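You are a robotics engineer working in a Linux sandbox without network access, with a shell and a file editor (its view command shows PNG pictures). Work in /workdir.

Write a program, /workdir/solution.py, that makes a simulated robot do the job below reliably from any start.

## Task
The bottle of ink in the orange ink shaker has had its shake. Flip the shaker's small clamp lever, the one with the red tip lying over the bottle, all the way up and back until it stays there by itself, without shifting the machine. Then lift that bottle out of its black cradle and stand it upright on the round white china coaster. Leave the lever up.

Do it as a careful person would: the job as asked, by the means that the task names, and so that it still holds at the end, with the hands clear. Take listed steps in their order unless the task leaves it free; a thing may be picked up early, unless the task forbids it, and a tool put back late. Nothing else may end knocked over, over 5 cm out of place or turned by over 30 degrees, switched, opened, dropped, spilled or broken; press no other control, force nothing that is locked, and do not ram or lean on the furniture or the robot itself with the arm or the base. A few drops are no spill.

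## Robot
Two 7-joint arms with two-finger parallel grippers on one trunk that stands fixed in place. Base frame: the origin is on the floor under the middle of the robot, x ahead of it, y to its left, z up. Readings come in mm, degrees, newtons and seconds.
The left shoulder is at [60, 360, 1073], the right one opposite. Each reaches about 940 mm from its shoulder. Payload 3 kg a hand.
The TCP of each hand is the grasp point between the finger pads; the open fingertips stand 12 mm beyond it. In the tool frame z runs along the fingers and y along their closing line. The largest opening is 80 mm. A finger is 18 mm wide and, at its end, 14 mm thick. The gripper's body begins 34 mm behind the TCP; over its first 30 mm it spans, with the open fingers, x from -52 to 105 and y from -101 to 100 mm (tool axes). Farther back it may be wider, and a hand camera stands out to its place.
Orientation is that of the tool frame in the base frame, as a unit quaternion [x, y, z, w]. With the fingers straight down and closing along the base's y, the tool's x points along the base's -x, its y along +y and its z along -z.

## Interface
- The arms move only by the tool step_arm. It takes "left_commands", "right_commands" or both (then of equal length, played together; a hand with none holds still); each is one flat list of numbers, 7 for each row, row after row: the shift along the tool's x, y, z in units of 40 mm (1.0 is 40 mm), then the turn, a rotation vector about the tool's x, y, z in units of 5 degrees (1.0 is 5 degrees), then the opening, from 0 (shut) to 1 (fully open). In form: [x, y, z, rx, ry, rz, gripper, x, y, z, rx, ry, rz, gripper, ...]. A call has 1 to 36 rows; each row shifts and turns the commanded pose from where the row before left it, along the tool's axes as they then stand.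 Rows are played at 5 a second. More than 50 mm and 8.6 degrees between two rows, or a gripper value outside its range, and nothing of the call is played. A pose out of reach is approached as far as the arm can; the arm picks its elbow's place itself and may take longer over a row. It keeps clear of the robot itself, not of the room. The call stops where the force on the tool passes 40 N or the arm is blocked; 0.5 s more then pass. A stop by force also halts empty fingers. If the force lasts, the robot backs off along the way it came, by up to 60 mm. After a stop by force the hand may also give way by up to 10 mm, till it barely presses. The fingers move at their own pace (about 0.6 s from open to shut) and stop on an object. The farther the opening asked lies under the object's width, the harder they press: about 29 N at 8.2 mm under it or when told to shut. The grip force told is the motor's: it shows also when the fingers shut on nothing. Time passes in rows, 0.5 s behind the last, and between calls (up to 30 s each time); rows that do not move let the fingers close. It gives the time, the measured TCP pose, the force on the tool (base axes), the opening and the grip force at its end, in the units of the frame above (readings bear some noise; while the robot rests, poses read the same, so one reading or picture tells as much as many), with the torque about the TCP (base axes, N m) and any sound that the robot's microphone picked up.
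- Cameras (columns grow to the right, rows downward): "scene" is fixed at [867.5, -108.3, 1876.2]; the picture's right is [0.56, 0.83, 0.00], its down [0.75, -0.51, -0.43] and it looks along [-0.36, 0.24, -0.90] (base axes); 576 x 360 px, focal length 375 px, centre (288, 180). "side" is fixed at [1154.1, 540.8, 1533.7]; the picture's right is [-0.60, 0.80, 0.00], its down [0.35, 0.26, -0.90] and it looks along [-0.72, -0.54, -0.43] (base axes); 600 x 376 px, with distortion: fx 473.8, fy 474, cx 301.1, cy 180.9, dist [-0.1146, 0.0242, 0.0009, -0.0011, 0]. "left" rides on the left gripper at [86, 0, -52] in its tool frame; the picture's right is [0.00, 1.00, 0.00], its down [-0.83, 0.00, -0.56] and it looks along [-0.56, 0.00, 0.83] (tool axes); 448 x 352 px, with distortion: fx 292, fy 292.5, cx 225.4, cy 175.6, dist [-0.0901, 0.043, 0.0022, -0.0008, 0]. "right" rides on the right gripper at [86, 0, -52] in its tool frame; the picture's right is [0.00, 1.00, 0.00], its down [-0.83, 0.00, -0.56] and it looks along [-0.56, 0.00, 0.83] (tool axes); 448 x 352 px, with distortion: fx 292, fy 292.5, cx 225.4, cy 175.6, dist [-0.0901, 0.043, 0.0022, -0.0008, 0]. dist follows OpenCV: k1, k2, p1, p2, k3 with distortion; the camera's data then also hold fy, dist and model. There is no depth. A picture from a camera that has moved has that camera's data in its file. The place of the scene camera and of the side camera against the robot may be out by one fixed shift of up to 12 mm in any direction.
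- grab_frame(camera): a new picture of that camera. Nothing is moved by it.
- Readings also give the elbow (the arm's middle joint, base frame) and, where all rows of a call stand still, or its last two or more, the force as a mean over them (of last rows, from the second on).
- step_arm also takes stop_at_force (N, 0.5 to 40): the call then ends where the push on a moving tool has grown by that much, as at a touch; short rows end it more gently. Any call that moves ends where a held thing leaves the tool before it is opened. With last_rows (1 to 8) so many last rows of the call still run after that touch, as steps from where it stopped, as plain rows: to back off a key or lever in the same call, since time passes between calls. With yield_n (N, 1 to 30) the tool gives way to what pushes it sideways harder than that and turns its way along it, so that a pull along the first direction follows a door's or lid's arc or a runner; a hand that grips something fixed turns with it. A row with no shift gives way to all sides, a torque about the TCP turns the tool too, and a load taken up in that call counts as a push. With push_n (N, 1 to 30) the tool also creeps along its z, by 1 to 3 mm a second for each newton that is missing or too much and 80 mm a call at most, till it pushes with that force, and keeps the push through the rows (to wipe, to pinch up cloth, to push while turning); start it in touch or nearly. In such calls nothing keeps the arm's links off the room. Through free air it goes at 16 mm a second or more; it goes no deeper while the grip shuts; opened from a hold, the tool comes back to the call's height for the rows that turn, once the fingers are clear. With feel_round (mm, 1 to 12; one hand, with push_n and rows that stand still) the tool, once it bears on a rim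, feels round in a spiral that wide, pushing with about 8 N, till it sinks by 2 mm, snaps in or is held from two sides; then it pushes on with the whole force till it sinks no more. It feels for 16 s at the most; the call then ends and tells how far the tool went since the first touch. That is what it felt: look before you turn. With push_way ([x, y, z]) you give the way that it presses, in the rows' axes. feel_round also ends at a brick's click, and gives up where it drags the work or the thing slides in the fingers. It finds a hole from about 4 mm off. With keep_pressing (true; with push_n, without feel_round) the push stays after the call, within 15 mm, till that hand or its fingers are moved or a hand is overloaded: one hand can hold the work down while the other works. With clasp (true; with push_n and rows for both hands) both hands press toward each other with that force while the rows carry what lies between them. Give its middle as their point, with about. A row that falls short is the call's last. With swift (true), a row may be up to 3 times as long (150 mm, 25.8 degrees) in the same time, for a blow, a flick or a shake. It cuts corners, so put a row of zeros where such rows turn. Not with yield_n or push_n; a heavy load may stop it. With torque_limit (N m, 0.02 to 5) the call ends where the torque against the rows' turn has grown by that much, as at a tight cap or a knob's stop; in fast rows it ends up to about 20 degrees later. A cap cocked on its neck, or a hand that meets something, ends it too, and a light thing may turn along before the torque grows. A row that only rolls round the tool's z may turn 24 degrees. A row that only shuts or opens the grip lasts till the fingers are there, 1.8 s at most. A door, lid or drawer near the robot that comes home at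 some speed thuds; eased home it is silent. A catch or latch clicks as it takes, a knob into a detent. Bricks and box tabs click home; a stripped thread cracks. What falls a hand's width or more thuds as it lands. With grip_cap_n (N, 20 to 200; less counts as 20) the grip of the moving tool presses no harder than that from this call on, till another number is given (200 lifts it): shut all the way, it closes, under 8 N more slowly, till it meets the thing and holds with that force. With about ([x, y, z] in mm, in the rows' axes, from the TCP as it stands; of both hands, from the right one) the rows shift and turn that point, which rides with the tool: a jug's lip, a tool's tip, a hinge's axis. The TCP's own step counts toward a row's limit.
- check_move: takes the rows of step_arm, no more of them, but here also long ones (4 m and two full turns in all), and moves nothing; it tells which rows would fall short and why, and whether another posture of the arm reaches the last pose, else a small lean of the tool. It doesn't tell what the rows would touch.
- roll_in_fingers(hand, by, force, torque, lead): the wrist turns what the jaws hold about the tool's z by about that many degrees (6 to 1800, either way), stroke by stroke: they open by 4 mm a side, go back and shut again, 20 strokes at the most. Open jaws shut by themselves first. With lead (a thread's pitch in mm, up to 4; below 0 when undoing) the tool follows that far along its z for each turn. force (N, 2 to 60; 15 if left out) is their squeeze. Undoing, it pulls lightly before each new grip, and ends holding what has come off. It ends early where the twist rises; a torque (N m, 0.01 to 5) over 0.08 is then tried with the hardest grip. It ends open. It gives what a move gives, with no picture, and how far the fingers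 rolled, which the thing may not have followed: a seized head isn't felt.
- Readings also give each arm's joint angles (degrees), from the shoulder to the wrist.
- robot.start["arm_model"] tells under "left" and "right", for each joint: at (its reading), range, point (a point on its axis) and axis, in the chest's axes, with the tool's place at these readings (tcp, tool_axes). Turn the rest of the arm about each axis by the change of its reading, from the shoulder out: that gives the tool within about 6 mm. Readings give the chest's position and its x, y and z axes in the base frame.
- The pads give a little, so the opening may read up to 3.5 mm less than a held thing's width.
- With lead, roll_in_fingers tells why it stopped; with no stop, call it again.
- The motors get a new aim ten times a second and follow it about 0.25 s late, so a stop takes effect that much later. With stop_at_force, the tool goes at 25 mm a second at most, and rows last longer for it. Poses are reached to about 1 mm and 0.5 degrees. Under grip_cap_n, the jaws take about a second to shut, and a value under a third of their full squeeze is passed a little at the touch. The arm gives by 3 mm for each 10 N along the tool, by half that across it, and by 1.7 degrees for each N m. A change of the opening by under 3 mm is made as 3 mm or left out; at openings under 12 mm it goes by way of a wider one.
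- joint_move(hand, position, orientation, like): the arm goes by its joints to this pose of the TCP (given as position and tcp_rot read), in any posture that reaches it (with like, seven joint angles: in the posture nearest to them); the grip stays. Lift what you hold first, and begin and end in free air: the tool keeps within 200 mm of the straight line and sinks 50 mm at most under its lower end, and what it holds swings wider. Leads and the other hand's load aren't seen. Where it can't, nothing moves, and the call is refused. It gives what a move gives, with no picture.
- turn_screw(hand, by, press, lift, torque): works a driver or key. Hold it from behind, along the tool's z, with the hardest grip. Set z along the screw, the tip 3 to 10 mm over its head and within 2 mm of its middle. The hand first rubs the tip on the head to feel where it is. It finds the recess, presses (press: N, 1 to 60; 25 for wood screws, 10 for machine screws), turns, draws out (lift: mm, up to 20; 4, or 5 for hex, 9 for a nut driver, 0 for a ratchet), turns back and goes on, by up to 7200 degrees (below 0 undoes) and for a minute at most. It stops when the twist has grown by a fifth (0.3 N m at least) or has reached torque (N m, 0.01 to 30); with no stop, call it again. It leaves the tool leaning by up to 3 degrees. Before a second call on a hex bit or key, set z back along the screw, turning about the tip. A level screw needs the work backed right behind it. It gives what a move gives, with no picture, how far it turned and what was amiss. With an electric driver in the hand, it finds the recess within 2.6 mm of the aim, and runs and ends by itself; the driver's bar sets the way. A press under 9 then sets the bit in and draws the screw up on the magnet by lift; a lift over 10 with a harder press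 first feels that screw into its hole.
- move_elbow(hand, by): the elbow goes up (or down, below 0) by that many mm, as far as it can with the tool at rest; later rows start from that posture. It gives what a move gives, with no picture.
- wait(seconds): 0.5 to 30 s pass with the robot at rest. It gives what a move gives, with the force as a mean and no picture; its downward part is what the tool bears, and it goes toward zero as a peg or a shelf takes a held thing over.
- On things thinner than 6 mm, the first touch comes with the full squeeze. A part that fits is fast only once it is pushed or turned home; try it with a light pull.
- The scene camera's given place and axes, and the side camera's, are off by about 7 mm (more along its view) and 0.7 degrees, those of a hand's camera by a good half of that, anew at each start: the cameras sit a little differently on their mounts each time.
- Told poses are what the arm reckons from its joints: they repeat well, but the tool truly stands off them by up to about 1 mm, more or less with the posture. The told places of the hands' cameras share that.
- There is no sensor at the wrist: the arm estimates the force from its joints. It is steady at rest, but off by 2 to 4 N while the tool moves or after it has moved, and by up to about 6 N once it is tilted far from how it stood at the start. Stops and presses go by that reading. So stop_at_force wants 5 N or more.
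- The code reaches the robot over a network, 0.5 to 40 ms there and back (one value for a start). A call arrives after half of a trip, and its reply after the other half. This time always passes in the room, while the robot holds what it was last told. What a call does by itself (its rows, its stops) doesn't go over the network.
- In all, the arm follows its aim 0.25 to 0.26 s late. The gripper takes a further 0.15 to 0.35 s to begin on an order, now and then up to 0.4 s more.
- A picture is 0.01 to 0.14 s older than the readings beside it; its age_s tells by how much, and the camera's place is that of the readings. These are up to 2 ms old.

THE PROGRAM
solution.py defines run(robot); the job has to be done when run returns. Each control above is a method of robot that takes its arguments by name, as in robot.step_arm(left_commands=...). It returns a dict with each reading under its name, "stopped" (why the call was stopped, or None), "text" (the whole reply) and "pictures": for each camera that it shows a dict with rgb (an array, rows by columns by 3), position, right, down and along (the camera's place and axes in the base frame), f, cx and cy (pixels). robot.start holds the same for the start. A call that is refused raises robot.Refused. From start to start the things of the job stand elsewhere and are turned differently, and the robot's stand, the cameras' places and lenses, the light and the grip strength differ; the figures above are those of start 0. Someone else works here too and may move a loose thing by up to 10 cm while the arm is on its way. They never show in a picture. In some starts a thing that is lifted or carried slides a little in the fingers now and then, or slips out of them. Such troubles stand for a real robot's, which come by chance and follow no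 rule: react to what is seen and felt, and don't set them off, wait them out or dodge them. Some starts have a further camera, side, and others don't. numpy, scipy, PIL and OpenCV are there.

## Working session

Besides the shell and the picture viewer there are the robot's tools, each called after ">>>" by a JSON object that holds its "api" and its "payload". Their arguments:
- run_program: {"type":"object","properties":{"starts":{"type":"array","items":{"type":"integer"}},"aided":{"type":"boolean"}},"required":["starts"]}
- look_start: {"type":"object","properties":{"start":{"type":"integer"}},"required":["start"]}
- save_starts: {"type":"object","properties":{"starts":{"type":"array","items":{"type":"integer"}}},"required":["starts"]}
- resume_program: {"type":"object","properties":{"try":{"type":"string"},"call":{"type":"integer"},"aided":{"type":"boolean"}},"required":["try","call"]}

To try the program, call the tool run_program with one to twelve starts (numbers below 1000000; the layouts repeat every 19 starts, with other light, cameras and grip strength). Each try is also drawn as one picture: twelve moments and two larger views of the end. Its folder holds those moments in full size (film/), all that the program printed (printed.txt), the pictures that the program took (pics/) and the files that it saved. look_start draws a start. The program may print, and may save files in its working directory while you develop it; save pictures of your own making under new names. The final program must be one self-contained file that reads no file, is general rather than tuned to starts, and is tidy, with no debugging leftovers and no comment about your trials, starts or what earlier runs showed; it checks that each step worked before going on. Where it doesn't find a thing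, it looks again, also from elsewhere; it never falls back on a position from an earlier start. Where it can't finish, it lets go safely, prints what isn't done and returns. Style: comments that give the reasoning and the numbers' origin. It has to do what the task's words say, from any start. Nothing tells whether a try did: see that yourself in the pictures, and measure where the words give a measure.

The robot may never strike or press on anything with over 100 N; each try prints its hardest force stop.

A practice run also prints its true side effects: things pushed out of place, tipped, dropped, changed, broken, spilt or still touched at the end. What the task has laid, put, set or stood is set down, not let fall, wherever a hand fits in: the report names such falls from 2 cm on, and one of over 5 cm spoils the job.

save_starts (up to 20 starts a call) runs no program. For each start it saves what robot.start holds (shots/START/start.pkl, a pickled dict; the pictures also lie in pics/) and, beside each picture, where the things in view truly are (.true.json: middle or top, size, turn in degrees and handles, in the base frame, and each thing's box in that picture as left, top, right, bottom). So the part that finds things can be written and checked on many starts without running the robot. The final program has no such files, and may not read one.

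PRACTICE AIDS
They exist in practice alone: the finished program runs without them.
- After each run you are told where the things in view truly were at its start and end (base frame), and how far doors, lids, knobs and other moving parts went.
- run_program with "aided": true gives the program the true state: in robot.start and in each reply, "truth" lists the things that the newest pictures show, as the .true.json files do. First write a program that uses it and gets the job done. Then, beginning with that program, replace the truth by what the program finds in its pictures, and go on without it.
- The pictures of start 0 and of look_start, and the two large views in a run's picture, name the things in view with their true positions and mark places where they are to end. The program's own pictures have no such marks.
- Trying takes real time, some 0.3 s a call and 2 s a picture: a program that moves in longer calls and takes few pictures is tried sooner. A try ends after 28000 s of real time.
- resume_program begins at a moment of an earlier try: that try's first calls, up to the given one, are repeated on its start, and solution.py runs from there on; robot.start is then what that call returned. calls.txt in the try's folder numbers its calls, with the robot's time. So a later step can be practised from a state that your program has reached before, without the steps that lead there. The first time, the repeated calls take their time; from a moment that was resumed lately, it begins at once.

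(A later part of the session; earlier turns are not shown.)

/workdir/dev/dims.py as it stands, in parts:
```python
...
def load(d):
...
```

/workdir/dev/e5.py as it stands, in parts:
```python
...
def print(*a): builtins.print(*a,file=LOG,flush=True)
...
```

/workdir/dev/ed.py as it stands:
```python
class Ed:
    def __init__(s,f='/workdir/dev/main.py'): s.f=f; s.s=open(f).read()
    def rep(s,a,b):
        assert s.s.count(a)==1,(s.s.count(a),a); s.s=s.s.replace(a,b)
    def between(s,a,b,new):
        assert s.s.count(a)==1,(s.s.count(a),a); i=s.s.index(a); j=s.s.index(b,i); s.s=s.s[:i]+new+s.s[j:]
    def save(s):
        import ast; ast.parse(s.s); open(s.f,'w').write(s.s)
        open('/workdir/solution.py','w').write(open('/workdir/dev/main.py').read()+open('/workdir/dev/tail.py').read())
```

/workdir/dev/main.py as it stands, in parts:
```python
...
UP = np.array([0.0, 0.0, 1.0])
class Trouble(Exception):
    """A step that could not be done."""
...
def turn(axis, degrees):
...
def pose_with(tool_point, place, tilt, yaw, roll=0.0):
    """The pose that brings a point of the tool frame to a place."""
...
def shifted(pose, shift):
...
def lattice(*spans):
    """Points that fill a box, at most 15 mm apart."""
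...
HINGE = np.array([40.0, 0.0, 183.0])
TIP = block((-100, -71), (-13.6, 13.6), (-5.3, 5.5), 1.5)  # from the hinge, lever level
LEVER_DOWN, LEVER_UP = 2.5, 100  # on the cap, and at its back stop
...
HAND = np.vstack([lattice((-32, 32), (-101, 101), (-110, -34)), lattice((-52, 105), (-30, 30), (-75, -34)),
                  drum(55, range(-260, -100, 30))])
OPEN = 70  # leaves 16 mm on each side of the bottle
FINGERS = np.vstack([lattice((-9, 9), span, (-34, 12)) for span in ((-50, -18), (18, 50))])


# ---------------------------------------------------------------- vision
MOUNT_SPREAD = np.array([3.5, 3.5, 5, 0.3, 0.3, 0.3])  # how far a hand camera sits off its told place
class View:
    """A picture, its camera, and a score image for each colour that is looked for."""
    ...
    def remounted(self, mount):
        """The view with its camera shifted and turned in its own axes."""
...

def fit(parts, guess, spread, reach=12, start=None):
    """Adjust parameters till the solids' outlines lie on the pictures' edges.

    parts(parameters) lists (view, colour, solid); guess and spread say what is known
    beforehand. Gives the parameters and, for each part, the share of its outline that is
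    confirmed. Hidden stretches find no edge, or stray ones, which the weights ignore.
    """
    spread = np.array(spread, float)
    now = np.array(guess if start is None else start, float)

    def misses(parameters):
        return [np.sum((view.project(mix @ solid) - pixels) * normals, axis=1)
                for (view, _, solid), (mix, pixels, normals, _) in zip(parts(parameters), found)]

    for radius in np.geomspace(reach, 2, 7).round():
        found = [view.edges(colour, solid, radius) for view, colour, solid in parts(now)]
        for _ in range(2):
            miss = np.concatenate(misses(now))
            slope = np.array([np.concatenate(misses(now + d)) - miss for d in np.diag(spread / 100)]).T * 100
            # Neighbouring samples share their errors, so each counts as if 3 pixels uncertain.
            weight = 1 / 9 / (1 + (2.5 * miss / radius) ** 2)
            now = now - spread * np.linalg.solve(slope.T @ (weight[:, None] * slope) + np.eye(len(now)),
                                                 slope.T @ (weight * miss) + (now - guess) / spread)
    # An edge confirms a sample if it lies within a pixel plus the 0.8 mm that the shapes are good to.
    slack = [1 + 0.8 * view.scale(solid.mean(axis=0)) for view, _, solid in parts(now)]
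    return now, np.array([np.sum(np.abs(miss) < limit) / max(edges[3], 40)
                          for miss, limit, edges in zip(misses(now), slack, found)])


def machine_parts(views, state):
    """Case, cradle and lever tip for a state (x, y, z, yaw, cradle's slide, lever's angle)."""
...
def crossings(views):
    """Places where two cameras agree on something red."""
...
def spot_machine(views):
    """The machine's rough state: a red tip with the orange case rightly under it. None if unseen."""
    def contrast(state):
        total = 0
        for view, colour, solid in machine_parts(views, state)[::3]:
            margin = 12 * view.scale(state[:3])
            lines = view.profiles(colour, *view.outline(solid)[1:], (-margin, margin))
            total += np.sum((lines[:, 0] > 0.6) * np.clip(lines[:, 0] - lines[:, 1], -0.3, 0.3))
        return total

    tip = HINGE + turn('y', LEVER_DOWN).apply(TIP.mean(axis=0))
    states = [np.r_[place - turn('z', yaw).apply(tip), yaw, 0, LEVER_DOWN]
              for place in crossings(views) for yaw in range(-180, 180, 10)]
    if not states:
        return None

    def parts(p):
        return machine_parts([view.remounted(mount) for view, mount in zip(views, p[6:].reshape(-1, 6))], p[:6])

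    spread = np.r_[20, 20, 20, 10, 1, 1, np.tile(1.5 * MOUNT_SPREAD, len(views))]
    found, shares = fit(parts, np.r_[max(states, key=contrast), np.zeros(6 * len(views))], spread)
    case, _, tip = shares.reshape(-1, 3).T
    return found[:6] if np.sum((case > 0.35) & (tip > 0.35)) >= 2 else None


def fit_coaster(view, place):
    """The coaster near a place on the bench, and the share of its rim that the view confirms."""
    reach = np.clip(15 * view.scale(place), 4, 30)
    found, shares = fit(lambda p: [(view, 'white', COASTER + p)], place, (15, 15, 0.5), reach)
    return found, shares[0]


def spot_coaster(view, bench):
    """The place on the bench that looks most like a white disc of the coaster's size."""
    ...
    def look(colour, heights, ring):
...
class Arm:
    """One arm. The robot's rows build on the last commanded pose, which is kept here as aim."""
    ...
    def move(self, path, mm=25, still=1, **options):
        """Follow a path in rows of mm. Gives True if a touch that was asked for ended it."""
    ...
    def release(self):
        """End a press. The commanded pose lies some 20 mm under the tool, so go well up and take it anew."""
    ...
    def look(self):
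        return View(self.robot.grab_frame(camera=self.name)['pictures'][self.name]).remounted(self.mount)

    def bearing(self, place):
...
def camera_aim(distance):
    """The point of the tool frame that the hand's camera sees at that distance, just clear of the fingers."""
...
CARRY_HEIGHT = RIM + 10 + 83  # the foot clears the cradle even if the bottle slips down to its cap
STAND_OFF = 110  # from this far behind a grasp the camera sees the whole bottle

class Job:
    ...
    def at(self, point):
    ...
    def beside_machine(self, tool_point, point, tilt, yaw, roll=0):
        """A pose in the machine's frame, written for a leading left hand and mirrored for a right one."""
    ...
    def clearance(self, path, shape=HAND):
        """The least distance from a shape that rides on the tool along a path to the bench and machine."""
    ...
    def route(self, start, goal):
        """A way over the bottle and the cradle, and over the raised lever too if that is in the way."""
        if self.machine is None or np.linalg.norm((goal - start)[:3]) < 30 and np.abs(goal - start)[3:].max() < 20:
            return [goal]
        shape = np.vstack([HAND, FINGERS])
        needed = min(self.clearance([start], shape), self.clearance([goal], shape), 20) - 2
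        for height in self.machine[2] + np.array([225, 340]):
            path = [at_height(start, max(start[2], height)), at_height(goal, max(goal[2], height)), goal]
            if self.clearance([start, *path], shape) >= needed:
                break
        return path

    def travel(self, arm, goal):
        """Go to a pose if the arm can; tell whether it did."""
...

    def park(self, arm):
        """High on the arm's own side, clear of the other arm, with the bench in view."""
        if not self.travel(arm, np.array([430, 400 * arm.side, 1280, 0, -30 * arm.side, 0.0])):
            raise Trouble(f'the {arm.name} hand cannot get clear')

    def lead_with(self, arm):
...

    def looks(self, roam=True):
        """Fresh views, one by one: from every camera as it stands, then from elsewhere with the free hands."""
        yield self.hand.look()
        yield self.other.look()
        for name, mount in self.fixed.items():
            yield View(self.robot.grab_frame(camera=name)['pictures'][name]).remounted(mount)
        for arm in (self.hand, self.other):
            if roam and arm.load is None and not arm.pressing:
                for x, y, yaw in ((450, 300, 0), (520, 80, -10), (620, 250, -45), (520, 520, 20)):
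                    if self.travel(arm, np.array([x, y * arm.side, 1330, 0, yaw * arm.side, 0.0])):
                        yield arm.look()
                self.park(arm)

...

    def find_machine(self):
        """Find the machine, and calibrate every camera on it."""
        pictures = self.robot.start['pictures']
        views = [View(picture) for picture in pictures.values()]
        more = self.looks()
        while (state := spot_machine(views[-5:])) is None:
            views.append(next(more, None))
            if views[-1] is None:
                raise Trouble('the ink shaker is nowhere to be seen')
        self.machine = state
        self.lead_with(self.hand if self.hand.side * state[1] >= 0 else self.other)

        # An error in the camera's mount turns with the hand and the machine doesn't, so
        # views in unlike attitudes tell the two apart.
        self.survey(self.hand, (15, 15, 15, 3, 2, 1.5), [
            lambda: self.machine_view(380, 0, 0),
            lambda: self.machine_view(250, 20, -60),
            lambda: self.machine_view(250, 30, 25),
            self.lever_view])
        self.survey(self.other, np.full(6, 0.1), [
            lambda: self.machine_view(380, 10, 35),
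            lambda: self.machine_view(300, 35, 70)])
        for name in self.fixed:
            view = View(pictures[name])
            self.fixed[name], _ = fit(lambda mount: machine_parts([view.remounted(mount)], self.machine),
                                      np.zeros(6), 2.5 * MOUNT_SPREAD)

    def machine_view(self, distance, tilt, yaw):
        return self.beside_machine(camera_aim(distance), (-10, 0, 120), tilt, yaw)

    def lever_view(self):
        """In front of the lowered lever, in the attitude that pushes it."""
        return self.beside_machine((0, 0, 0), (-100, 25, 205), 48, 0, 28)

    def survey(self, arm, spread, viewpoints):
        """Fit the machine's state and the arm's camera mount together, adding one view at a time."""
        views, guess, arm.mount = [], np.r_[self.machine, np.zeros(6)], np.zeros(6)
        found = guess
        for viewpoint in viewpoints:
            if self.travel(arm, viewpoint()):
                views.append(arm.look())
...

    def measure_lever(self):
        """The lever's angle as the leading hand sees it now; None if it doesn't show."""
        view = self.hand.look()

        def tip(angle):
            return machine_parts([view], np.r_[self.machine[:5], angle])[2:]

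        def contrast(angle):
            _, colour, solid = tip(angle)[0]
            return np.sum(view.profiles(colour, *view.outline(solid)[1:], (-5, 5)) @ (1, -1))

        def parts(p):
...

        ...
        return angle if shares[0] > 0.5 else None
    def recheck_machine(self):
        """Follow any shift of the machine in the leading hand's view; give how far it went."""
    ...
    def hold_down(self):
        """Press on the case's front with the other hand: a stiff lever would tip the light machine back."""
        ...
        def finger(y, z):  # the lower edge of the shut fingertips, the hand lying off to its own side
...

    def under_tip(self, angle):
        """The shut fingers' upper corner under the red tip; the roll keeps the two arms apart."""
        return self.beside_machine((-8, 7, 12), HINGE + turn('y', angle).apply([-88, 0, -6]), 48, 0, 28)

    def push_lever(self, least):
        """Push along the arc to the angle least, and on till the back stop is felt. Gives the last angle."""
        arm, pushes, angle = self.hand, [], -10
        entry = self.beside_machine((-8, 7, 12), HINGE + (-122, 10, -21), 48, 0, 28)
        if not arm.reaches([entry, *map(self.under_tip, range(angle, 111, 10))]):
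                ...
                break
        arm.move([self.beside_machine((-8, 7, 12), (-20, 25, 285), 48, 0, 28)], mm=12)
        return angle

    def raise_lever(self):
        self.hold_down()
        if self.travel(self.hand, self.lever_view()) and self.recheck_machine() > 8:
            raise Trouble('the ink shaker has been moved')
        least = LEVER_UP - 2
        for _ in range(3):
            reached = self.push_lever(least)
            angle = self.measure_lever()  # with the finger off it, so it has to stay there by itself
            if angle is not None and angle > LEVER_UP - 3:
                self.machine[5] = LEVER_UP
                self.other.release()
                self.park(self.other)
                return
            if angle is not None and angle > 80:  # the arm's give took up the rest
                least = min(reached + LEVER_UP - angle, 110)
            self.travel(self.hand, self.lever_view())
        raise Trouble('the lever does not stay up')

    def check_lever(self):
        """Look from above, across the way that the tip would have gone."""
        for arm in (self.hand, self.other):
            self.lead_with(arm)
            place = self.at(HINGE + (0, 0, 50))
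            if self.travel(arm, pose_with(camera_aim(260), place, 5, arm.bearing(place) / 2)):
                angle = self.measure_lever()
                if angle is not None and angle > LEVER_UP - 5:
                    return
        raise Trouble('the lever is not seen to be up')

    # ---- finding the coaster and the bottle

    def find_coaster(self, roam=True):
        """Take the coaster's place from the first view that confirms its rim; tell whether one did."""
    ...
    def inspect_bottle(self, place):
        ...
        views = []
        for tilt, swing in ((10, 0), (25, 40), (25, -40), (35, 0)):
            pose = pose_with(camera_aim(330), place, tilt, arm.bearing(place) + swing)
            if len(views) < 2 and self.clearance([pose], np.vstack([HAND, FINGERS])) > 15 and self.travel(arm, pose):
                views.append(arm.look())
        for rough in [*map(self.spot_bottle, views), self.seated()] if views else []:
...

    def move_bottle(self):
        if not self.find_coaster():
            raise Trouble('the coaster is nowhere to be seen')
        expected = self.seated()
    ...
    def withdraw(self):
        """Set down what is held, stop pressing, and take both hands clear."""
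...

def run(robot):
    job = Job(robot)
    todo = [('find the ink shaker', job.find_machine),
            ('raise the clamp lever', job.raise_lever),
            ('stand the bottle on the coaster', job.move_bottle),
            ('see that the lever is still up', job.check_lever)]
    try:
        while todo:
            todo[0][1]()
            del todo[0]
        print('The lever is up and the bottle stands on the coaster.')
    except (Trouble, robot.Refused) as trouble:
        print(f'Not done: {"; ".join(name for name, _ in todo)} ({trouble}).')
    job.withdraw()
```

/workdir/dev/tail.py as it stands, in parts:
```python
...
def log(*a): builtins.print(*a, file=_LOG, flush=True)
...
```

```bash
cd /workdir && cat > /tmp/e3.py <<'EOF'
import sys; sys.path.insert(0,'dev')
from ed import Ed
e=Ed()
e.rep("""FINGERS = np.vstack([lattice((-9, 9), span, (-34, 12)) for span in ((-50, -18), (18, 50))])
""","""FINGERS = np.vstack([lattice((-9, 9), span, (-34, 12)) for span in ((-50, -18), (18, 50))])
GRIPPER = np.vstack([HAND, FINGERS])
""")
e.between("    tip = HINGE + turn('y', LEVER_DOWN).apply(TIP.mean(axis=0))\n    states", "def fit_coaster(view, place):", '''    def parts(p):
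        return machine_parts([view.remounted(mount) for view, mount in zip(views, p[6:].reshape(-1, 6))], p[:6])

    places = crossings(views)
    spread = np.r_[20, 20, 20, 10, 1, 4, np.tile(1.5 * MOUNT_SPREAD, len(views))]
    for angle in (LEVER_DOWN, LEVER_UP, 20, 40, 60, 80) if places else ():
        tip = HINGE + turn('y', angle).apply(TIP.mean(axis=0))
        states = [np.r_[place - turn('z', yaw).apply(tip), yaw, 0, angle]
                  for place in places for yaw in range(-180, 180, 10)]
        found, shares = fit(parts, np.r_[max(states, key=contrast), np.zeros(6 * len(views))], spread)
        case, _, red = shares.reshape(-1, 3).T
        if np.sum((case > 0.35) & (red > 0.35)) >= 2:
            return found[:6]
    return None


''')
e.rep("""        shape = np.vstack([HAND, FINGERS])
        needed = min(self.clearance([start], shape), self.clearance([goal], shape), 20) - 2
""","""        needed = min(self.clearance([start], GRIPPER), self.clearance([goal], GRIPPER), 20) - 2
""")
e.rep("if self.clearance([start, *path], shape) >= needed:","if self.clearance([start, *path], GRIPPER) >= needed:")
e.rep('''    def park(self, arm):
''','''    def face(self, arm, place, distance, tilt, yaw):
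        """Aim an arm's camera at a place; tell whether it could. More tilt takes less reach."""
        poses = (pose_with(camera_aim(distance), place, more, yaw) for more in range(tilt, 56, 10))
        return any(self.clearance([pose], GRIPPER) > 15 and self.travel(arm, pose) for pose in poses)

    def park(self, arm):
''')
e.rep('''        for name, mount in self.fixed.items():
            yield View(self.robot.grab_frame(camera=name)['pictures'][name]).remounted(mount)
''','''        for name, mount in self.fixed.items():
            yield snap(self.robot, name).remounted(mount)
''')
e.rep('''        return View(self.robot.grab_frame(camera=self.name)['pictures'][self.name]).remounted(self.mount)
''','''        return snap(self.robot, self.name).remounted(self.mount)
''')
e.rep('''def fit(parts, guess''','''def snap(robot, camera):
    return View(robot.grab_frame(camera=camera)['pictures'][camera])


def fit(parts, guess''')
e.between("    def find_machine(self):", "    def measure_lever(self):", '''    def find_machine(self):
        """Find the machine and its lever's angle, and calibrate every camera on it."""
        overview = {name: snap(self.robot, name) for name in self.fixed}
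        recent = []
        for view in self.looks(fixed=False):
            recent.append(view)
            if len(recent) > 1 and (state := spot_machine([*overview.values(), *recent[-2:]])) is not None:
                break
        else:
            raise Trouble('the ink shaker is nowhere to be seen')
        self.machine = state
        self.lead_with(self.hand if self.hand.side * state[1] >= 0 else self.other)

        def stop(arm, distance, tilt, yaw):
            return lambda: self.face(arm, self.at((-10, 0, 120)), distance, tilt,
                                     self.machine[3] + self.hand.side * yaw)

        # An error in the camera's mount turns with the hand and the machine doesn't, so
        # views in unlike attitudes tell the two apart.
        hand, other = self.hand, self.other
        self.survey(hand, (15, 15, 15, 3, 2, 3), [stop(hand, 380, 0, 0), stop(hand, 250, 20, -60),
                                                  stop(hand, 250, 30, 25), self.face_lever])
        self.survey(other, np.full(6, 0.1), [stop(other, 380, 10, 35), stop(other, 300, 35, 70)])
        for name, view in overview.items():
            self.fixed[name], _ = fit(lambda mount: machine_parts([view.remounted(mount)], self.machine),
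                                      np.zeros(6), 2.5 * MOUNT_SPREAD)

    def face_lever(self):
        """Bring the leading hand in front of the lowered lever, in the attitude that pushes it."""
        return self.travel(self.hand, self.beside_machine((0, 0, 0), (-100, 25, 205), *PUSHING))

    def survey(self, arm, spread, stops):
        """Fit the machine's state and the arm's camera mount together, adding a view at each stop."""
        views, guess, arm.mount = [], np.r_[self.machine, np.zeros(6)], np.zeros(6)
        found = guess
        for stop in stops:
            if stop():
                views.append(arm.look())
                found, shares = fit(lambda p: machine_parts([view.remounted(p[6:]) for view in views], p[:6]),
                                    guess, np.r_[spread, MOUNT_SPREAD], 20, found)
                self.machine = found[:6]
        if len(views) < len(stops) / 2:
            raise Trouble(f'the ink shaker is too far off for the {arm.name} hand')
        if shares.reshape(-1, 3)[:, :2].max(axis=1).min() < 0.4:  # each view has to confirm the case or the cradle
            raise Trouble('the close views do not agree on where the ink shaker is')
        arm.mount = found[6:]

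''')
e.rep('''    def looks(self, roam=True):
        """Fresh views, one by one: from every camera as it stands, then from elsewhere with the free hands."""
        yield self.hand.look()
        yield self.other.look()
        for name, mount in self.fixed.items():
''','''    def looks(self, roam=True, fixed=True):
        """Fresh views, one by one: from every camera as it stands, then from elsewhere with the free hands."""
        yield self.hand.look()
        yield self.other.look()
        for name, mount in self.fixed.items() if fixed else ():
''')
e.rep('''STAND_OFF = 110''','''PUSHING = (48, 0, 28)  # tilt, yaw and roll at the lever: under its tip all the way, and away from the other arm
STAND_OFF = 110''')
e.rep('''        """The shut fingers' upper corner under the red tip; the roll keeps the two arms apart."""
        return self.beside_machine((-8, 7, 12), HINGE + turn('y', angle).apply([-88, 0, -6]), 48, 0, 28)
''','''        """The shut fingers' upper corner under the red tip."""
        return self.pusher(HINGE + turn('y', angle).apply([-88, 0, -6]))
''')
e.rep('''    def under_tip(self, angle):
        """The shut fingers' upper corner under the red tip."""
''','''    def pusher(self, point):
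        """The pose with the shut fingertips' upper corner at a point of the machine."""
        return self.beside_machine((-8, 7, 12), point, *PUSHING)

    def under_tip(self, angle):
''')
e.rep("entry = self.beside_machine((-8, 7, 12), HINGE + (-122, 10, -21), 48, 0, 28)","entry = self.pusher(HINGE + (-122, 10, -21))")
e.rep("arm.move([self.beside_machine((-8, 7, 12), (-20, 25, 285), 48, 0, 28)], mm=12)","arm.move([self.pusher((-20, 25, 285))], mm=12)")
e.between("    def raise_lever(self):","    # ---- finding the coaster and the bottle",'''    def raise_lever(self):
        if self.machine[5] > LEVER_UP - 3:
            return
        self.hold_down()
        least = LEVER_UP - 2
        for _ in range(3):
            if self.face_lever() and self.recheck_machine() > 8:
                raise Trouble('the ink shaker has been moved')
            reached = self.push_lever(least)
            angle = self.measure_lever()  # with the finger off it, so it has to stay there by itself
            if angle is not None and angle > LEVER_UP - 3:
                self.machine[5] = angle
                self.other.release()
                return
            if angle is not None and angle > 80:  # the arm's give took up the rest
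                least = min(reached + LEVER_UP - angle, 110)
        raise Trouble('the lever does not stay up')

    def check_lever(self):
        """Look from the side, across the way that the tip would have gone."""
        place = self.at(HINGE + (0, 0, 50))
        for arm in sorted((self.hand, self.other), key=lambda arm: np.linalg.norm(place - arm.shoulder)):
            self.lead_with(arm)
            if self.face(arm, place, 260, 25, self.machine[3] - 50 * arm.side):
                angle = self.measure_lever()
                if angle is not None and angle > LEVER_UP - 5:
                    return
        raise Trouble('the lever is not seen to be up')

''')
e.rep('''        for tilt, swing in ((10, 0), (25, 40), (25, -40), (35, 0)):
            pose = pose_with(camera_aim(330), place, tilt, arm.bearing(place) + swing)
            if len(views) < 2 and self.clearance([pose], np.vstack([HAND, FINGERS])) > 15 and self.travel(arm, pose):
''','''        for tilt, swing in ((5, 0), (20, 40), (20, -40)):
            if len(views) < 2 and self.face(arm, place, 330, tilt, arm.bearing(place) + swing):
''')
e.rep('''    def move_bottle(self):
        if not self.find_coaster():''','''    def move_bottle(self):
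        self.park(self.other)
        if not self.find_coaster():''')
i=e.s.index("def run(robot):")
e.s=e.s[:i]+'''def run(robot):
    job = Job(robot)
    stages = [('raise the clamp lever', job.raise_lever),
              ('stand the bottle on the coaster', job.move_bottle),
              ('see that the lever is still up', job.check_lever)]
    done = 0
    # After a mishap the hands go clear and all is looked at anew; a stage found done is passed over.
    for _ in range(3):
        try:
            job.find_machine()
            for done, (_, stage) in enumerate(stages):
                stage()
            job.withdraw()
            print('The lever is up and the bottle stands on the coaster.')
            return
        except (Trouble, robot.Refused) as trouble:
            print(f'Held up: {trouble}.')
            job.withdraw()
    print('Not done:', '; '.join(name for name, _ in stages[done:]))
'''
e.save()
EOF
python3 /tmp/e3.py && cat dev/t_coarse.py && time python3 dev/t_coarse.py
```

```text
import sys,pickle,json,glob,time; sys.path.insert(0,'dev')
from main import *
np.set_printoptions(precision=1,suppress=True,linewidth=200)
for s in range(19):
    st=pickle.load(open(f'shots/{s}/start.pkl','rb')); T={}
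    for f in sorted(glob.glob(f'shots/{s}/pics/*.true.json')):
        for t in json.load(open(f))['things']: T[t['name']]=t
    O=np.array(T['red ink bottle']['centre'])-(0,0,134); C=np.array(T['china coaster']['centre'])-(0,0,4)
    V={k:View(p) for k,p in st['pictures'].items()}
    t=time.time(); m=spot_machine(list(V.values())); t=time.time()-t
    m3=spot_machine([v for k,v in V.items() if k!='side'])
    o=''
    for k,v in V.items():
        c,q=fit_coaster(v,spot_coaster(v,880.)); o+=' %s %.0f/%.2f'%(k[:2],np.linalg.norm(c-C),q)
    print(s,len(crossings(list(V.values()))),'%.1fs'%t,None if m is None else m[:4]-np.r_[O,0],None if m3 is None else m3[:4]-np.r_[O,0],o)
0 10 0.5s [-2.9  3.1  0.2  0.4] [-4.8  3.2  1.9  0.7]  sc 16/1.00 ri 9/1.00 le 11/1.00 si 6/1.00
1 10 0.5s [ 7.8 -0.4 -3.1  0.1] [10.1  0.9 -4.8  0.1]  sc 9/0.97 ri 7/1.00 le 596/0.31 si 6/1.00
2 8 0.5s [ 3.1  3.8 -2.1 -0. ] [ 1.2  2.9 -0.5  0.1]  sc 10/1.00 ri 3/1.00 le 289/0.40 si 17/1.00
3 7 0.4s [ 3.5 -3.9 -3.4  0.4] [ 4.6 -3.6 -4.7  0.5]  sc 15/1.00 ri 8/1.00 le 8/1.00 si 5/1.00
4 10 0.5s [ 3.  -4.6  0.3  0.1] [ 2.4 -3.6  0.2  0.1]  sc 20/1.00 ri 6/1.00 le 8/1.00 si 12/0.88
5 10 0.5s [-1.5 -3.9  0.2 -0.1] [-3.3 -2.  -0.2 -0.1]  sc 14/1.00 ri 1/1.00 le 9/1.00 si 22/1.00
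6 7 0.4s [ 0.1 -0.1  2.2  0.3] [-0.1 -2.2  0.7  0.2]  sc 7/1.00 ri 4/1.00 le 453/0.45 si 22/1.00
7 7 0.4s [-2.7 -1.2 -0.1  0.1] [-2.9 -1.4  0.6  0.1]  sc 18/1.00 ri 5/1.00 le 406/0.28 si 5/1.00
8 12 0.6s [ 3.7 -1.2 -5.9  0.1] [ 4.8 -2.3 -8.6  0.3]  sc 13/1.00 ri 6/1.00 le 441/0.46 si 6/1.00
9 11 0.5s [ 1.1 -3.2 -0.5 -0. ] [ 3.7 -2.4 -1.5  0.1]  sc 13/1.00 ri 4/1.00 le 455/0.28 si 16/1.00
10 13 0.6s [-2.4  7.3  0.1  0.4] [-1.9  5.6 -2.3  0.5]  sc 22/1.00 ri 3/1.00 le 5/1.00 si 16/1.00
11 9 0.5s [ 1.2 -3.3 -1.   0.2] [ 4.5 -2.3 -3.3  0.2]  sc 6/1.00 ri 4/1.00 le 7/1.00 si 12/1.00
12 10 0.5s [ 2.2 -0.2 -0.3  0.1] [ 3.1 -1.8 -2.3  0.1]  sc 4/1.00 ri 3/1.00 le 8/1.00 si 15/1.00
13 11 0.5s [ 2.3 -2.6  1.3  0.1] [ 1.1 -3.3  3.6 -0.1]  sc 8/1.00 ri 4/1.00 le 461/0.29 si 8/1.00
14 6 0.4s [-4.1  1.2  4.5 -0.1] [-3.9  1.3  5.   0.1]  sc 6/0.94 ri 5/1.00 le 471/0.30 si 7/1.00
15 8 0.4s [ 3.6 -2.4  1.5  0.3] [ 3.4 -3.   2.   0.4]  sc 18/1.00 ri 6/1.00 le 14/1.00 si 6/1.00
16 10 0.5s [-2.2  5.5 -1.9 -0.1] [ 0.5  5.7 -5.1  0.1]  sc 16/1.00 ri 4/1.00 le 8/1.00 si 13/1.00
17 12 0.6s [-2.1  1.7 -3.1  0. ] [ 0.   1.4 -3.5  0. ]  sc 2/1.00 ri 6/1.00 le 9/0.86 si 15/1.00
18 7 0.4s [0.4 1.1 1.5 0.1] [ 1.4 -0.   0.2  0.1]  sc 10/1.00 ri 5/1.00 le 7/1.00 si 13/1.00
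real	0m16.529s
user	0m16.605s
sys	0m0.159s
```

```bash
cd /workdir && cat >> dev/tail.py <<'EOF'
import os as _os
log('cwd', _os.getcwd())
EOF
python3 -c "
import sys; sys.path.insert(0,'dev')
from ed import Ed; Ed().save()"
```

```text
(no output)
```

>>> {"api": "run_program", "payload": {"starts": [107,111,112]}}

```text
start 107: the program ran to its end; ended at 117 s after 92 calls; force stops 0; side effects: none; picture: runs/014_start107/film.png
truly, at the start (base frame, mm): ink shaker clamp middle [768.0, 180.0, 1065.0], turned to -2.5 degrees (shut -100.0, open 0.0); red ink bottle middle [786.0, 180.0, 1014.0], turned 90.0 degrees; china coaster middle [759.0, -90.0, 884.0], turned -136.0 degrees
truly, at the end (base frame, mm): ink shaker clamp middle [836.0, 180.0, 1120.0], turned to -100.0 degrees (shut -100.0, open 0.0); red ink bottle middle [758.0, -87.0, 929.0], turned 57.0 degrees; china coaster middle [759.0, -90.0, 884.0], turned -136.0 degrees
truly, parts that move: ink shaker clamp turns from -100 (shut) to 0 (open) degrees: -2.5 at the start, -100 to -2.5 on the way, -100 at the end; ink shaker cradle slides from -6 (shut) to 6 (open) mm: -0 at the start, -0.1 to -0 on the way, 0 at the end; ink shaker power switch turns from 0 (shut) to 90 (open) degrees: 0 at the start, 0 to 0 on the way, 0 at the end; inking bench left drawer slides from 0 (shut) to 360 (open) mm: 0 at the start, 0 to 0 on the way, 0 at the end; blue brayer roller turns from 0 (shut) to 360 (open) degrees: -0.6 at the start, -0.6 to -0.6 on the way, -0.6 at the end; red brayer roller turns from 0 (shut) to 360 (open) degrees: -0.6 at the start, -0.6 to -0.6 on the way, -0.6 at the end
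The lever is up and the bottle stands on the coaster.

start 111: the program ran to its end; ended at 116 s after 89 calls; force stops 0; side effects: none; picture: runs/014_start111/film.png
truly, at the start (base frame, mm): ink shaker clamp middle [718.0, 180.0, 1065.0], turned to -2.5 degrees (shut -100.0, open 0.0); red ink bottle middle [736.0, 180.0, 1014.0], turned 90.0 degrees; china coaster middle [654.0, -37.0, 884.0], turned 21.0 degrees; ink shaker power switch middle [621.0, 220.0, 923.0], turned to 0.0 degrees (shut 0.0, open 90.0)
truly, at the end (base frame, mm): ink shaker clamp middle [786.0, 180.0, 1120.0], turned to -100.0 degrees (shut -100.0, open 0.0); red ink bottle middle [653.0, -36.0, 929.0], turned 57.0 degrees; china coaster middle [654.0, -37.0, 884.0], turned 21.0 degrees; ink shaker power switch middle [622.0, 220.0, 923.0], turned to 0.0 degrees (shut 0.0, open 90.0)
truly, parts that move: ink shaker clamp turns from -100 (shut) to 0 (open) degrees: -2.5 at the start, -100 to -2.5 on the way, -100 at the end; ink shaker power switch turns from 0 (shut) to 90 (open) degrees: 0 at the start, 0 to 0 on the way, 0 at the end; ink shaker cradle slides from -6 (shut) to 6 (open) mm: -0 at the start, -0 to -0 on the way, -0 at the end; inking bench left drawer slides from 0 (shut) to 360 (open) mm: 0 at the start, 0 to 0 on the way, 0 at the end; blue brayer roller turns from 0 (shut) to 360 (open) degrees: -0.6 at the start, -0.6 to -0.6 on the way, -0.6 at the end; red brayer roller turns from 0 (shut) to 360 (open) degrees: -0.6 at the start, -0.6 to -0.6 on the way, -0.6 at the end
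The lever is up and the bottle stands on the coaster.

start 112: the program ran to its end; ended at 113 s after 88 calls; force stops 0; side effects: none; picture: runs/014_start112/film.png
truly, at the start (base frame, mm): ink shaker clamp middle [768.0, 80.0, 1065.0], turned to -2.5 degrees (shut -100.0, open 0.0); red ink bottle middle [786.0, 80.0, 1014.0], turned 90.0 degrees; china coaster middle [748.0, -78.0, 884.0], turned 104.0 degrees
truly, at the end (base frame, mm): ink shaker clamp middle [835.0, 80.0, 1120.0], turned to -100.0 degrees (shut -100.0, open 0.0); red ink bottle middle [745.0, -78.0, 929.0], turned 127.0 degrees; china coaster middle [748.0, -78.0, 884.0], turned 104.0 degrees
truly, parts that move: ink shaker clamp turns from -100 (shut) to 0 (open) degrees: -2.5 at the start, -100 to -2.5 on the way, -100 at the end; ink shaker cradle slides from -6 (shut) to 6 (open) mm: -0 at the start, -0.1 to 0.7 on the way, 0 at the end; ink shaker power switch turns from 0 (shut) to 90 (open) degrees: 0 at the start, 0 to 0 on the way, 0 at the end; inking bench left drawer slides from 0 (shut) to 360 (open) mm: 0 at the start, 0 to 0 on the way, 0 at the end; blue brayer roller turns from 0 (shut) to 360 (open) degrees: -0.6 at the start, -0.6 to -0.6 on the way, -0.6 at the end; red brayer roller turns from 0 (shut) to 360 (open) degrees: -0.6 at the start, -0.6 to -0.6 on the way, -0.6 at the end
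The lever is up and the bottle stands on the coaster.
```

```bash
cd /workdir && head -1 runs/014_start107/log.txt; grep -h "measure_lever\|survey" runs/014_*/log.txt | cut -c1-220; grep -E "^[0-9]+ t" runs/014_start112/log.txt | cut -c1-120 | sed -n 8,32p
```

```text
cwd /workdir/runs/014_start107
  > survey None ([785.31 179.13 880.11  -0.25   0.26   2.59], [-0.7   1.13 -1.52  0.04  0.14  0.02], [0.69 0.84 0.62 0.64 0.71 1.   0.53 0.62 0.96 0.33 0.61 0.89])
  > survey None ([785.32 179.13 880.11  -0.25   0.26   2.6 ], [ 3.77  0.88  5.18 -0.02  0.1   0.13], [0.74 0.39 1.   0.75 0.6  1.  ])
  > measure_lever 100.61 [1.]
  > measure_lever 100.66 [1.]
  > survey None ([736.75 179.5  881.25  -0.14  -0.12   2.8 ], [ 1.22  1.73  3.64  0.37 -0.05  0.12], [0.57 0.81 0.65 0.6  0.71 1.   0.31 0.54 0.96 0.3  0.65 0.91])
  > survey None ([736.75 179.49 881.25  -0.14  -0.13   2.81], [ 2.07 -0.08  0.58  0.1  -0.11  0.11], [0.3  0.59 0.96 0.53 0.62 1.  ])
  > measure_lever 99.30 [1.]
  > measure_lever 99.61 [1.]
  > survey None ([786.23  79.78 879.08   0.13   0.21   2.66], [-0.63 -0.29 -0.37  0.29  0.04  0.03], [0.75 0.68 0.64 0.8  0.68 1.   0.37 0.54 0.97 0.28 0.59 0.86])
  > survey None ([786.22  79.77 879.08   0.14   0.2    2.68], [ 3.1  -0.71  6.93  0.17 -0.15  0.12], [0.36 0.59 0.95 0.53 0.54 1.  ])
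  > measure_lever 100.41 [1.]
  > measure_lever 100.01 [1.]
27 t32.0 r 14 [ 724.6  -32.9 1028.6] F [0.7 0.  1.1] o 0.0    
28 t33.7 r 6 [724.   27.3 988.6] F [ 0.1 -0.6  1.7] o 0.0    
29 t36.2 r 10 [725.1  27.5 979. ] F [ 0.4 -0.2  2. ] o 0.0  stopped in row 10 (right hand): the force on the tool change
30 t37.9 r 6 [726.   26.5 978.6] F [ 0.5  0.2 22.7] o 0.0    
32 t39.6 l 2 [ 685.6  104.5 1084.1] F [ 0.7 -2.   0.2] o 79.9    
35 t42.7 l 12 [ 724.3   78.1 1044.1] F [ 0.3 -2.  -0.1] o 0.0    
36 t49.4 l 31 [ 779.7   76.4 1150.8] F [-10.8  -2.4  -2.4] o 0.0    
37 t51.2 l 6 [ 794.6   76.6 1154.5] F [-11.   -1.9  -4.9] o 0.0    
38 t52.7 l 5 [ 804.2   76.2 1155.4] F [-10.   -2.1  -4. ] o 0.0    
39 t54.0 l 4 [ 808.    76.5 1155.5] F [-8.7 -1.5 -2.9] o 0.0    
40 t55.4 l 4 [ 813.    76.2 1155.4] F [-10.   -1.6  -1.8] o 0.0    
41 t56.5 l 3 [ 815.2   76.3 1155.5] F [-10.3  -2.2  -0.9] o 0.0    
42 t57.6 l 3 [ 817.    76.5 1155.3] F [-11.2  -0.9  -1. ] o 0.0    
43 t58.8 l 3 [ 818.6   76.6 1155.3] F [-10.6  -1.8  -2.2] o 0.0    
44 t59.9 l 3 [ 819.5   76.4 1155.2] F [-12.2  -0.3  -1.3] o 0.0    
45 t61.0 l 3 [ 820.3   75.6 1155.2] F [-16.3   0.1  -1.1] o 0.0    
46 t63.2 l 8 [ 749.7  102.8 1167.5] F [-0.1 -2.9  0.1] o 0.0    
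48 t65.0 r 6 [ 725.    26.9 1018.7] F [-0.2 -0.8  0.7] o 0.0    
50 t71.2 r 28 [ 428.7 -398.4 1280.7] F [-0.9  1.   1.4] o 0.0    
54 t74.6 l 10 [ 721.9   77.6 1109.8] F [-0.4 -1.4 -0.2] o 0.0    
62 t76.5 l 2 [ 722.6   78.8 1109.8] F [ 1.1 -2.6  0.8] o 70.0    
64 t77.9 l 4 [ 757.    78.6 1061. ] F [-0.8 -0.4  1.1] o 70.0    
65 t80.7 l 11 [ 785.5   79.  1019.8] F [ 0.2 -1.2 -0.1] o 70.0    
66 t82.3 l 1 [ 785.4   78.9 1019.9] F [-0.2 -0.9 -0.5] o 36.7    
67 t85.0 l 11 [ 785.2   78.5 1093.4] F [ 1.2 -2.4 -0.2] o 36.7    
```

```bash
cd /workdir && cat >> dev/tail.py <<'EOF'
import re as _re, json as _json
_S = _re.search(r'start(\d+)', _os.getcwd()); _S = _S.group(1) if _S else ''
try: _MODE = _json.load(open('/workdir/dev/modes.json')).get(_S, '')
except Exception: _MODE = ''
log('mode', _MODE)
_once = set()
def _first(k):
    if k in _once: return False
    _once.add(k); return True
if _MODE.startswith('drop') or _MODE.startswith('slide'):
    _move = Arm.move
    def _mv(s, path, **k):
        if s.load is not None and len(path) == 2 and np.linalg.norm((path[1] - path[0])[:2]) > 80 and _first('drop'):
            w = _MODE.split(); f = float(w[1]); mid = path[0] + min(f, 1) * (path[1] - path[0])
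            if f > 1: mid = shifted(mid, -(f - 1) * 100 * UP)
            _move(s, [path[0], mid], mm=15, still=0)
            s.gap = 50; _move(s, [s.aim], still=0); s.gap = 0; _move(s, [s.aim], still=0); log('DROPPED'); return False
        return _move(s, path, **k)
    Arm.move = _mv
if _MODE == 'right':
    _plan = Job.plan
    def _pl(s, b):
        s.lead_with(s.hand if s.hand.name == 'right' else s.other); return _plan(s, b)
    Job.plan = _pl
if _MODE.startswith('moved'):
    _del = Job.deliver
    def _d(s):
        if _first('moved'): s.coaster = s.coaster + np.r_[[float(v) for v in _MODE.split()[1:]], 0]
        return _del(s)
    Job.deliver = _d
if _MODE == 'blind':
    _sm = spot_machine; _cnt = [0]
    def spot_machine(v):
        _cnt[0] += 1; r = _sm(v); return r if _cnt[0] > 7 else None
if _MODE == 'push':
    _ut = Arm.move
    def _mv2(s, path, **k):
        if len(path) > 20 and _first('push'):
            _ut(s, path[:17], **k); raise Trouble('injected')
        return _ut(s, path, **k)
    Arm.move = _mv2
if _MODE == 'load':
    _land = Job.land
    def _l(s, *a):
        if _first('load'): raise Trouble('injected')
        return _land(s, *a)
    Job.land = _l
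if _MODE == 'check':
    _cl = Job.check_lever
    def _c(s):
        if _first('check'): raise Trouble('injected')
        return _cl(s)
    Job.check_lever = _c
if _MODE == 'mirror':
    _lw = Job.lead_with
    def _w(s, arm):
        return _lw(s, s.other if _first('mirror') else arm)
    Job.lead_with = _w
EOF
cat > dev/modes.json <<'EOF'
{"2000":"drop 0.3","2001":"drop 0.7","2002":"drop 1.0","2003":"drop 1.9","2004":"right","2005":"moved -50 -60","2006":"blind","2007":"push","2008":"load","2009":"check","2010":"mirror"}
EOF
python3 - <<'EOF'
import sys; sys.path.insert(0,'dev')
from ed import Ed
e=Ed(); e.rep("[finger(0, -10)], mm=2","[finger(0, -18)], mm=2"); e.save()
EOF
```

```text
(no output)
```

>>> {"api": "run_program", "payload": {"starts": [2000,2001,2002,2003], "aided": true}}

```text
start 2000: the program ran to its end; ended at 176 s after 141 calls; force stops 0; side effects: none; picture: runs/015_start2000/film.png
truly, at the start (base frame, mm): ink shaker clamp middle [718.0, 130.0, 1065.0], turned to -2.5 degrees (shut -100.0, open 0.0); red ink bottle middle [736.0, 130.0, 1014.0], turned 90.0 degrees; china coaster middle [686.0, -188.0, 884.0], turned 84.0 degrees
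truly, at the end (base frame, mm): ink shaker clamp middle [786.0, 130.0, 1120.0], turned to -100.0 degrees (shut -100.0, open 0.0); red ink bottle middle [688.0, -191.0, 929.0], turned 170.0 degrees; china coaster middle [686.0, -188.0, 884.0], turned 84.0 degrees
truly, parts that move: ink shaker clamp turns from -100 (shut) to 0 (open) degrees: -2.5 at the start, -100 to -2.5 on the way, -100 at the end; ink shaker cradle slides from -6 (shut) to 6 (open) mm: -0 at the start, -0.1 to -0 on the way, -0 at the end; ink shaker power switch turns from 0 (shut) to 90 (open) degrees: 0 at the start, 0 to 0 on the way, 0 at the end; inking bench left drawer slides from 0 (shut) to 360 (open) mm: 0 at the start, 0 to 0 on the way, 0 at the end; blue brayer roller turns from 0 (shut) to 360 (open) degrees: -0.6 at the start, -0.6 to -0.6 on the way, -0.6 at the end; red brayer roller turns from 0 (shut) to 360 (open) degrees: -0.6 at the start, -0.6 to -0.6 on the way, -0.6 at the end
The lever is up and the bottle stands on the coaster.

start 2001: the program ran to its end; ended at 68 s after 56 calls; force stops 0; side effects: none; picture: runs/015_start2001/film.png
truly, at the start (base frame, mm): ink shaker clamp middle [718.0, 130.0, 1065.0], turned to -2.5 degrees (shut -100.0, open 0.0); red ink bottle middle [736.0, 130.0, 1014.0], turned 90.0 degrees; china coaster middle [591.0, -107.0, 884.0], turned 65.0 degrees
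truly, at the end (base frame, mm): ink shaker clamp middle [718.0, 130.0, 1065.0], turned to -2.5 degrees (shut -100.0, open 0.0); red ink bottle middle [736.0, 130.0, 1014.0], turned 90.0 degrees; china coaster middle [591.0, -107.0, 884.0], turned 65.0 degrees
truly, parts that move: ink shaker clamp turns from -100 (shut) to 0 (open) degrees: -2.5 at the start, -2.5 to -2.5 on the way, -2.5 at the end; ink shaker cradle slides from -6 (shut) to 6 (open) mm: -0 at the start, -0 to -0 on the way, -0 at the end; ink shaker power switch turns from 0 (shut) to 90 (open) degrees: 0 at the start, 0 to 0 on the way, 0 at the end; inking bench left drawer slides from 0 (shut) to 360 (open) mm: 0 at the start, 0 to 0 on the way, 0 at the end
Held up: the close views do not agree on where the ink shaker is.
Held up: the close views do not agree on where the ink shaker is.
Held up: the close views do not agree on where the ink shaker is.
Not done: raise the clamp lever; stand the bottle on the coaster; see that the lever is still up

start 2002: the program ran to its end; ended at 360 s after 360 calls; force stops 0; side effects: settled red was dropped, not set down; picture: runs/015_start2002/film.png
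truly, at the start (base frame, mm): ink shaker clamp middle [718.0, 130.0, 1065.0], turned to -2.5 degrees (shut -100.0, open 0.0); red ink bottle middle [736.0, 130.0, 1014.0], turned 90.0 degrees; china coaster middle [633.0, -80.0, 884.0], turned 136.0 degrees; blue brayer middle [728.0, -310.0, 900.0], turned -90.0 degrees
truly, at the end (base frame, mm): ink shaker clamp middle [786.0, 130.0, 1120.0], turned to -100.0 degrees (shut -100.0, open 0.0); red ink bottle middle [631.0, -79.0, 929.0], turned 53.0 degrees; china coaster middle [633.0, -80.0, 884.0], turned 136.0 degrees
truly, parts that move: ink shaker clamp turns from -100 (shut) to 0 (open) degrees: -2.5 at the start, -100 to -2.5 on the way, -100 at the end; ink shaker cradle slides from -6 (shut) to 6 (open) mm: -0 at the start, -0.1 to 0.3 on the way, -0 at the end; ink shaker power switch turns from 0 (shut) to 90 (open) degrees: 0 at the start, 0 to 0 on the way, 0 at the end; inking bench left drawer slides from 0 (shut) to 360 (open) mm: 0 at the start, 0 to 0 on the way, 0 at the end; blue brayer roller turns from 0 (shut) to 360 (open) degrees: -0.6 at the start, -0.6 to -0.6 on the way, -0.6 at the end; red brayer roller turns from 0 (shut) to 360 (open) degrees: -0.6 at the start, -0.6 to -0.6 on the way, -0.6 at the end
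Held up: the bottle is nowhere to be seen.
Held up: the bottle is nowhere to be seen.
Held up: the bottle is nowhere to be seen.
Not done: stand the bottle on the coaster; see that the lever is still up

start 2003: the program ran to its end; ended at 330 s after 289 calls; force stops 0; side effects: settled red broken; settled red was dropped, not set down; picture: runs/015_start2003/film.png
truly, at the start (base frame, mm): ink shaker clamp middle [718.0, 180.0, 1065.0], turned to -2.5 degrees (shut -100.0, open 0.0); red ink bottle middle [736.0, 180.0, 1014.0], turned 90.0 degrees; china coaster middle [613.0, -84.0, 884.0], turned -149.0 degrees; ink shaker power switch middle [621.0, 220.0, 923.0], turned to 0.0 degrees (shut 0.0, open 90.0)
truly, at the end (base frame, mm): ink shaker clamp middle [786.0, 180.0, 1120.0], turned to -100.0 degrees (shut -100.0, open 0.0); red ink bottle middle [-14280.0, 16754.0, -59964.0], turned -22.0 degrees; china coaster middle [613.0, -84.0, 884.0], turned -149.0 degrees; ink shaker power switch middle [622.0, 220.0, 923.0], turned to 0.0 degrees (shut 0.0, open 90.0)
truly, parts that move: ink shaker clamp turns from -100 (shut) to 0 (open) degrees: -2.5 at the start, -100 to -2.5 on the way, -100 at the end; ink shaker power switch turns from 0 (shut) to 90 (open) degrees: 0 at the start, 0 to 0 on the way, 0 at the end; ink shaker cradle slides from -6 (shut) to 6 (open) mm: -0 at the start, -0.1 to -0 on the way, -0 at the end; inking bench left drawer slides from 0 (shut) to 360 (open) mm: 0 at the start, 0 to 0 on the way, -0 at the end; blue brayer roller turns from 0 (shut) to 360 (open) degrees: -0.6 at the start, -0.6 to -0.6 on the way, -0.6 at the end; red brayer roller turns from 0 (shut) to 360 (open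) degrees: -0.6 at the start, -0.6 to -0.6 on the way, -0.6 at the end
Held up: the bottle is nowhere to be seen.
Held up: the bottle is nowhere to be seen.
Held up: the bottle is nowhere to be seen.
Not done: stand the bottle on the coaster; see that the lever is still up
```

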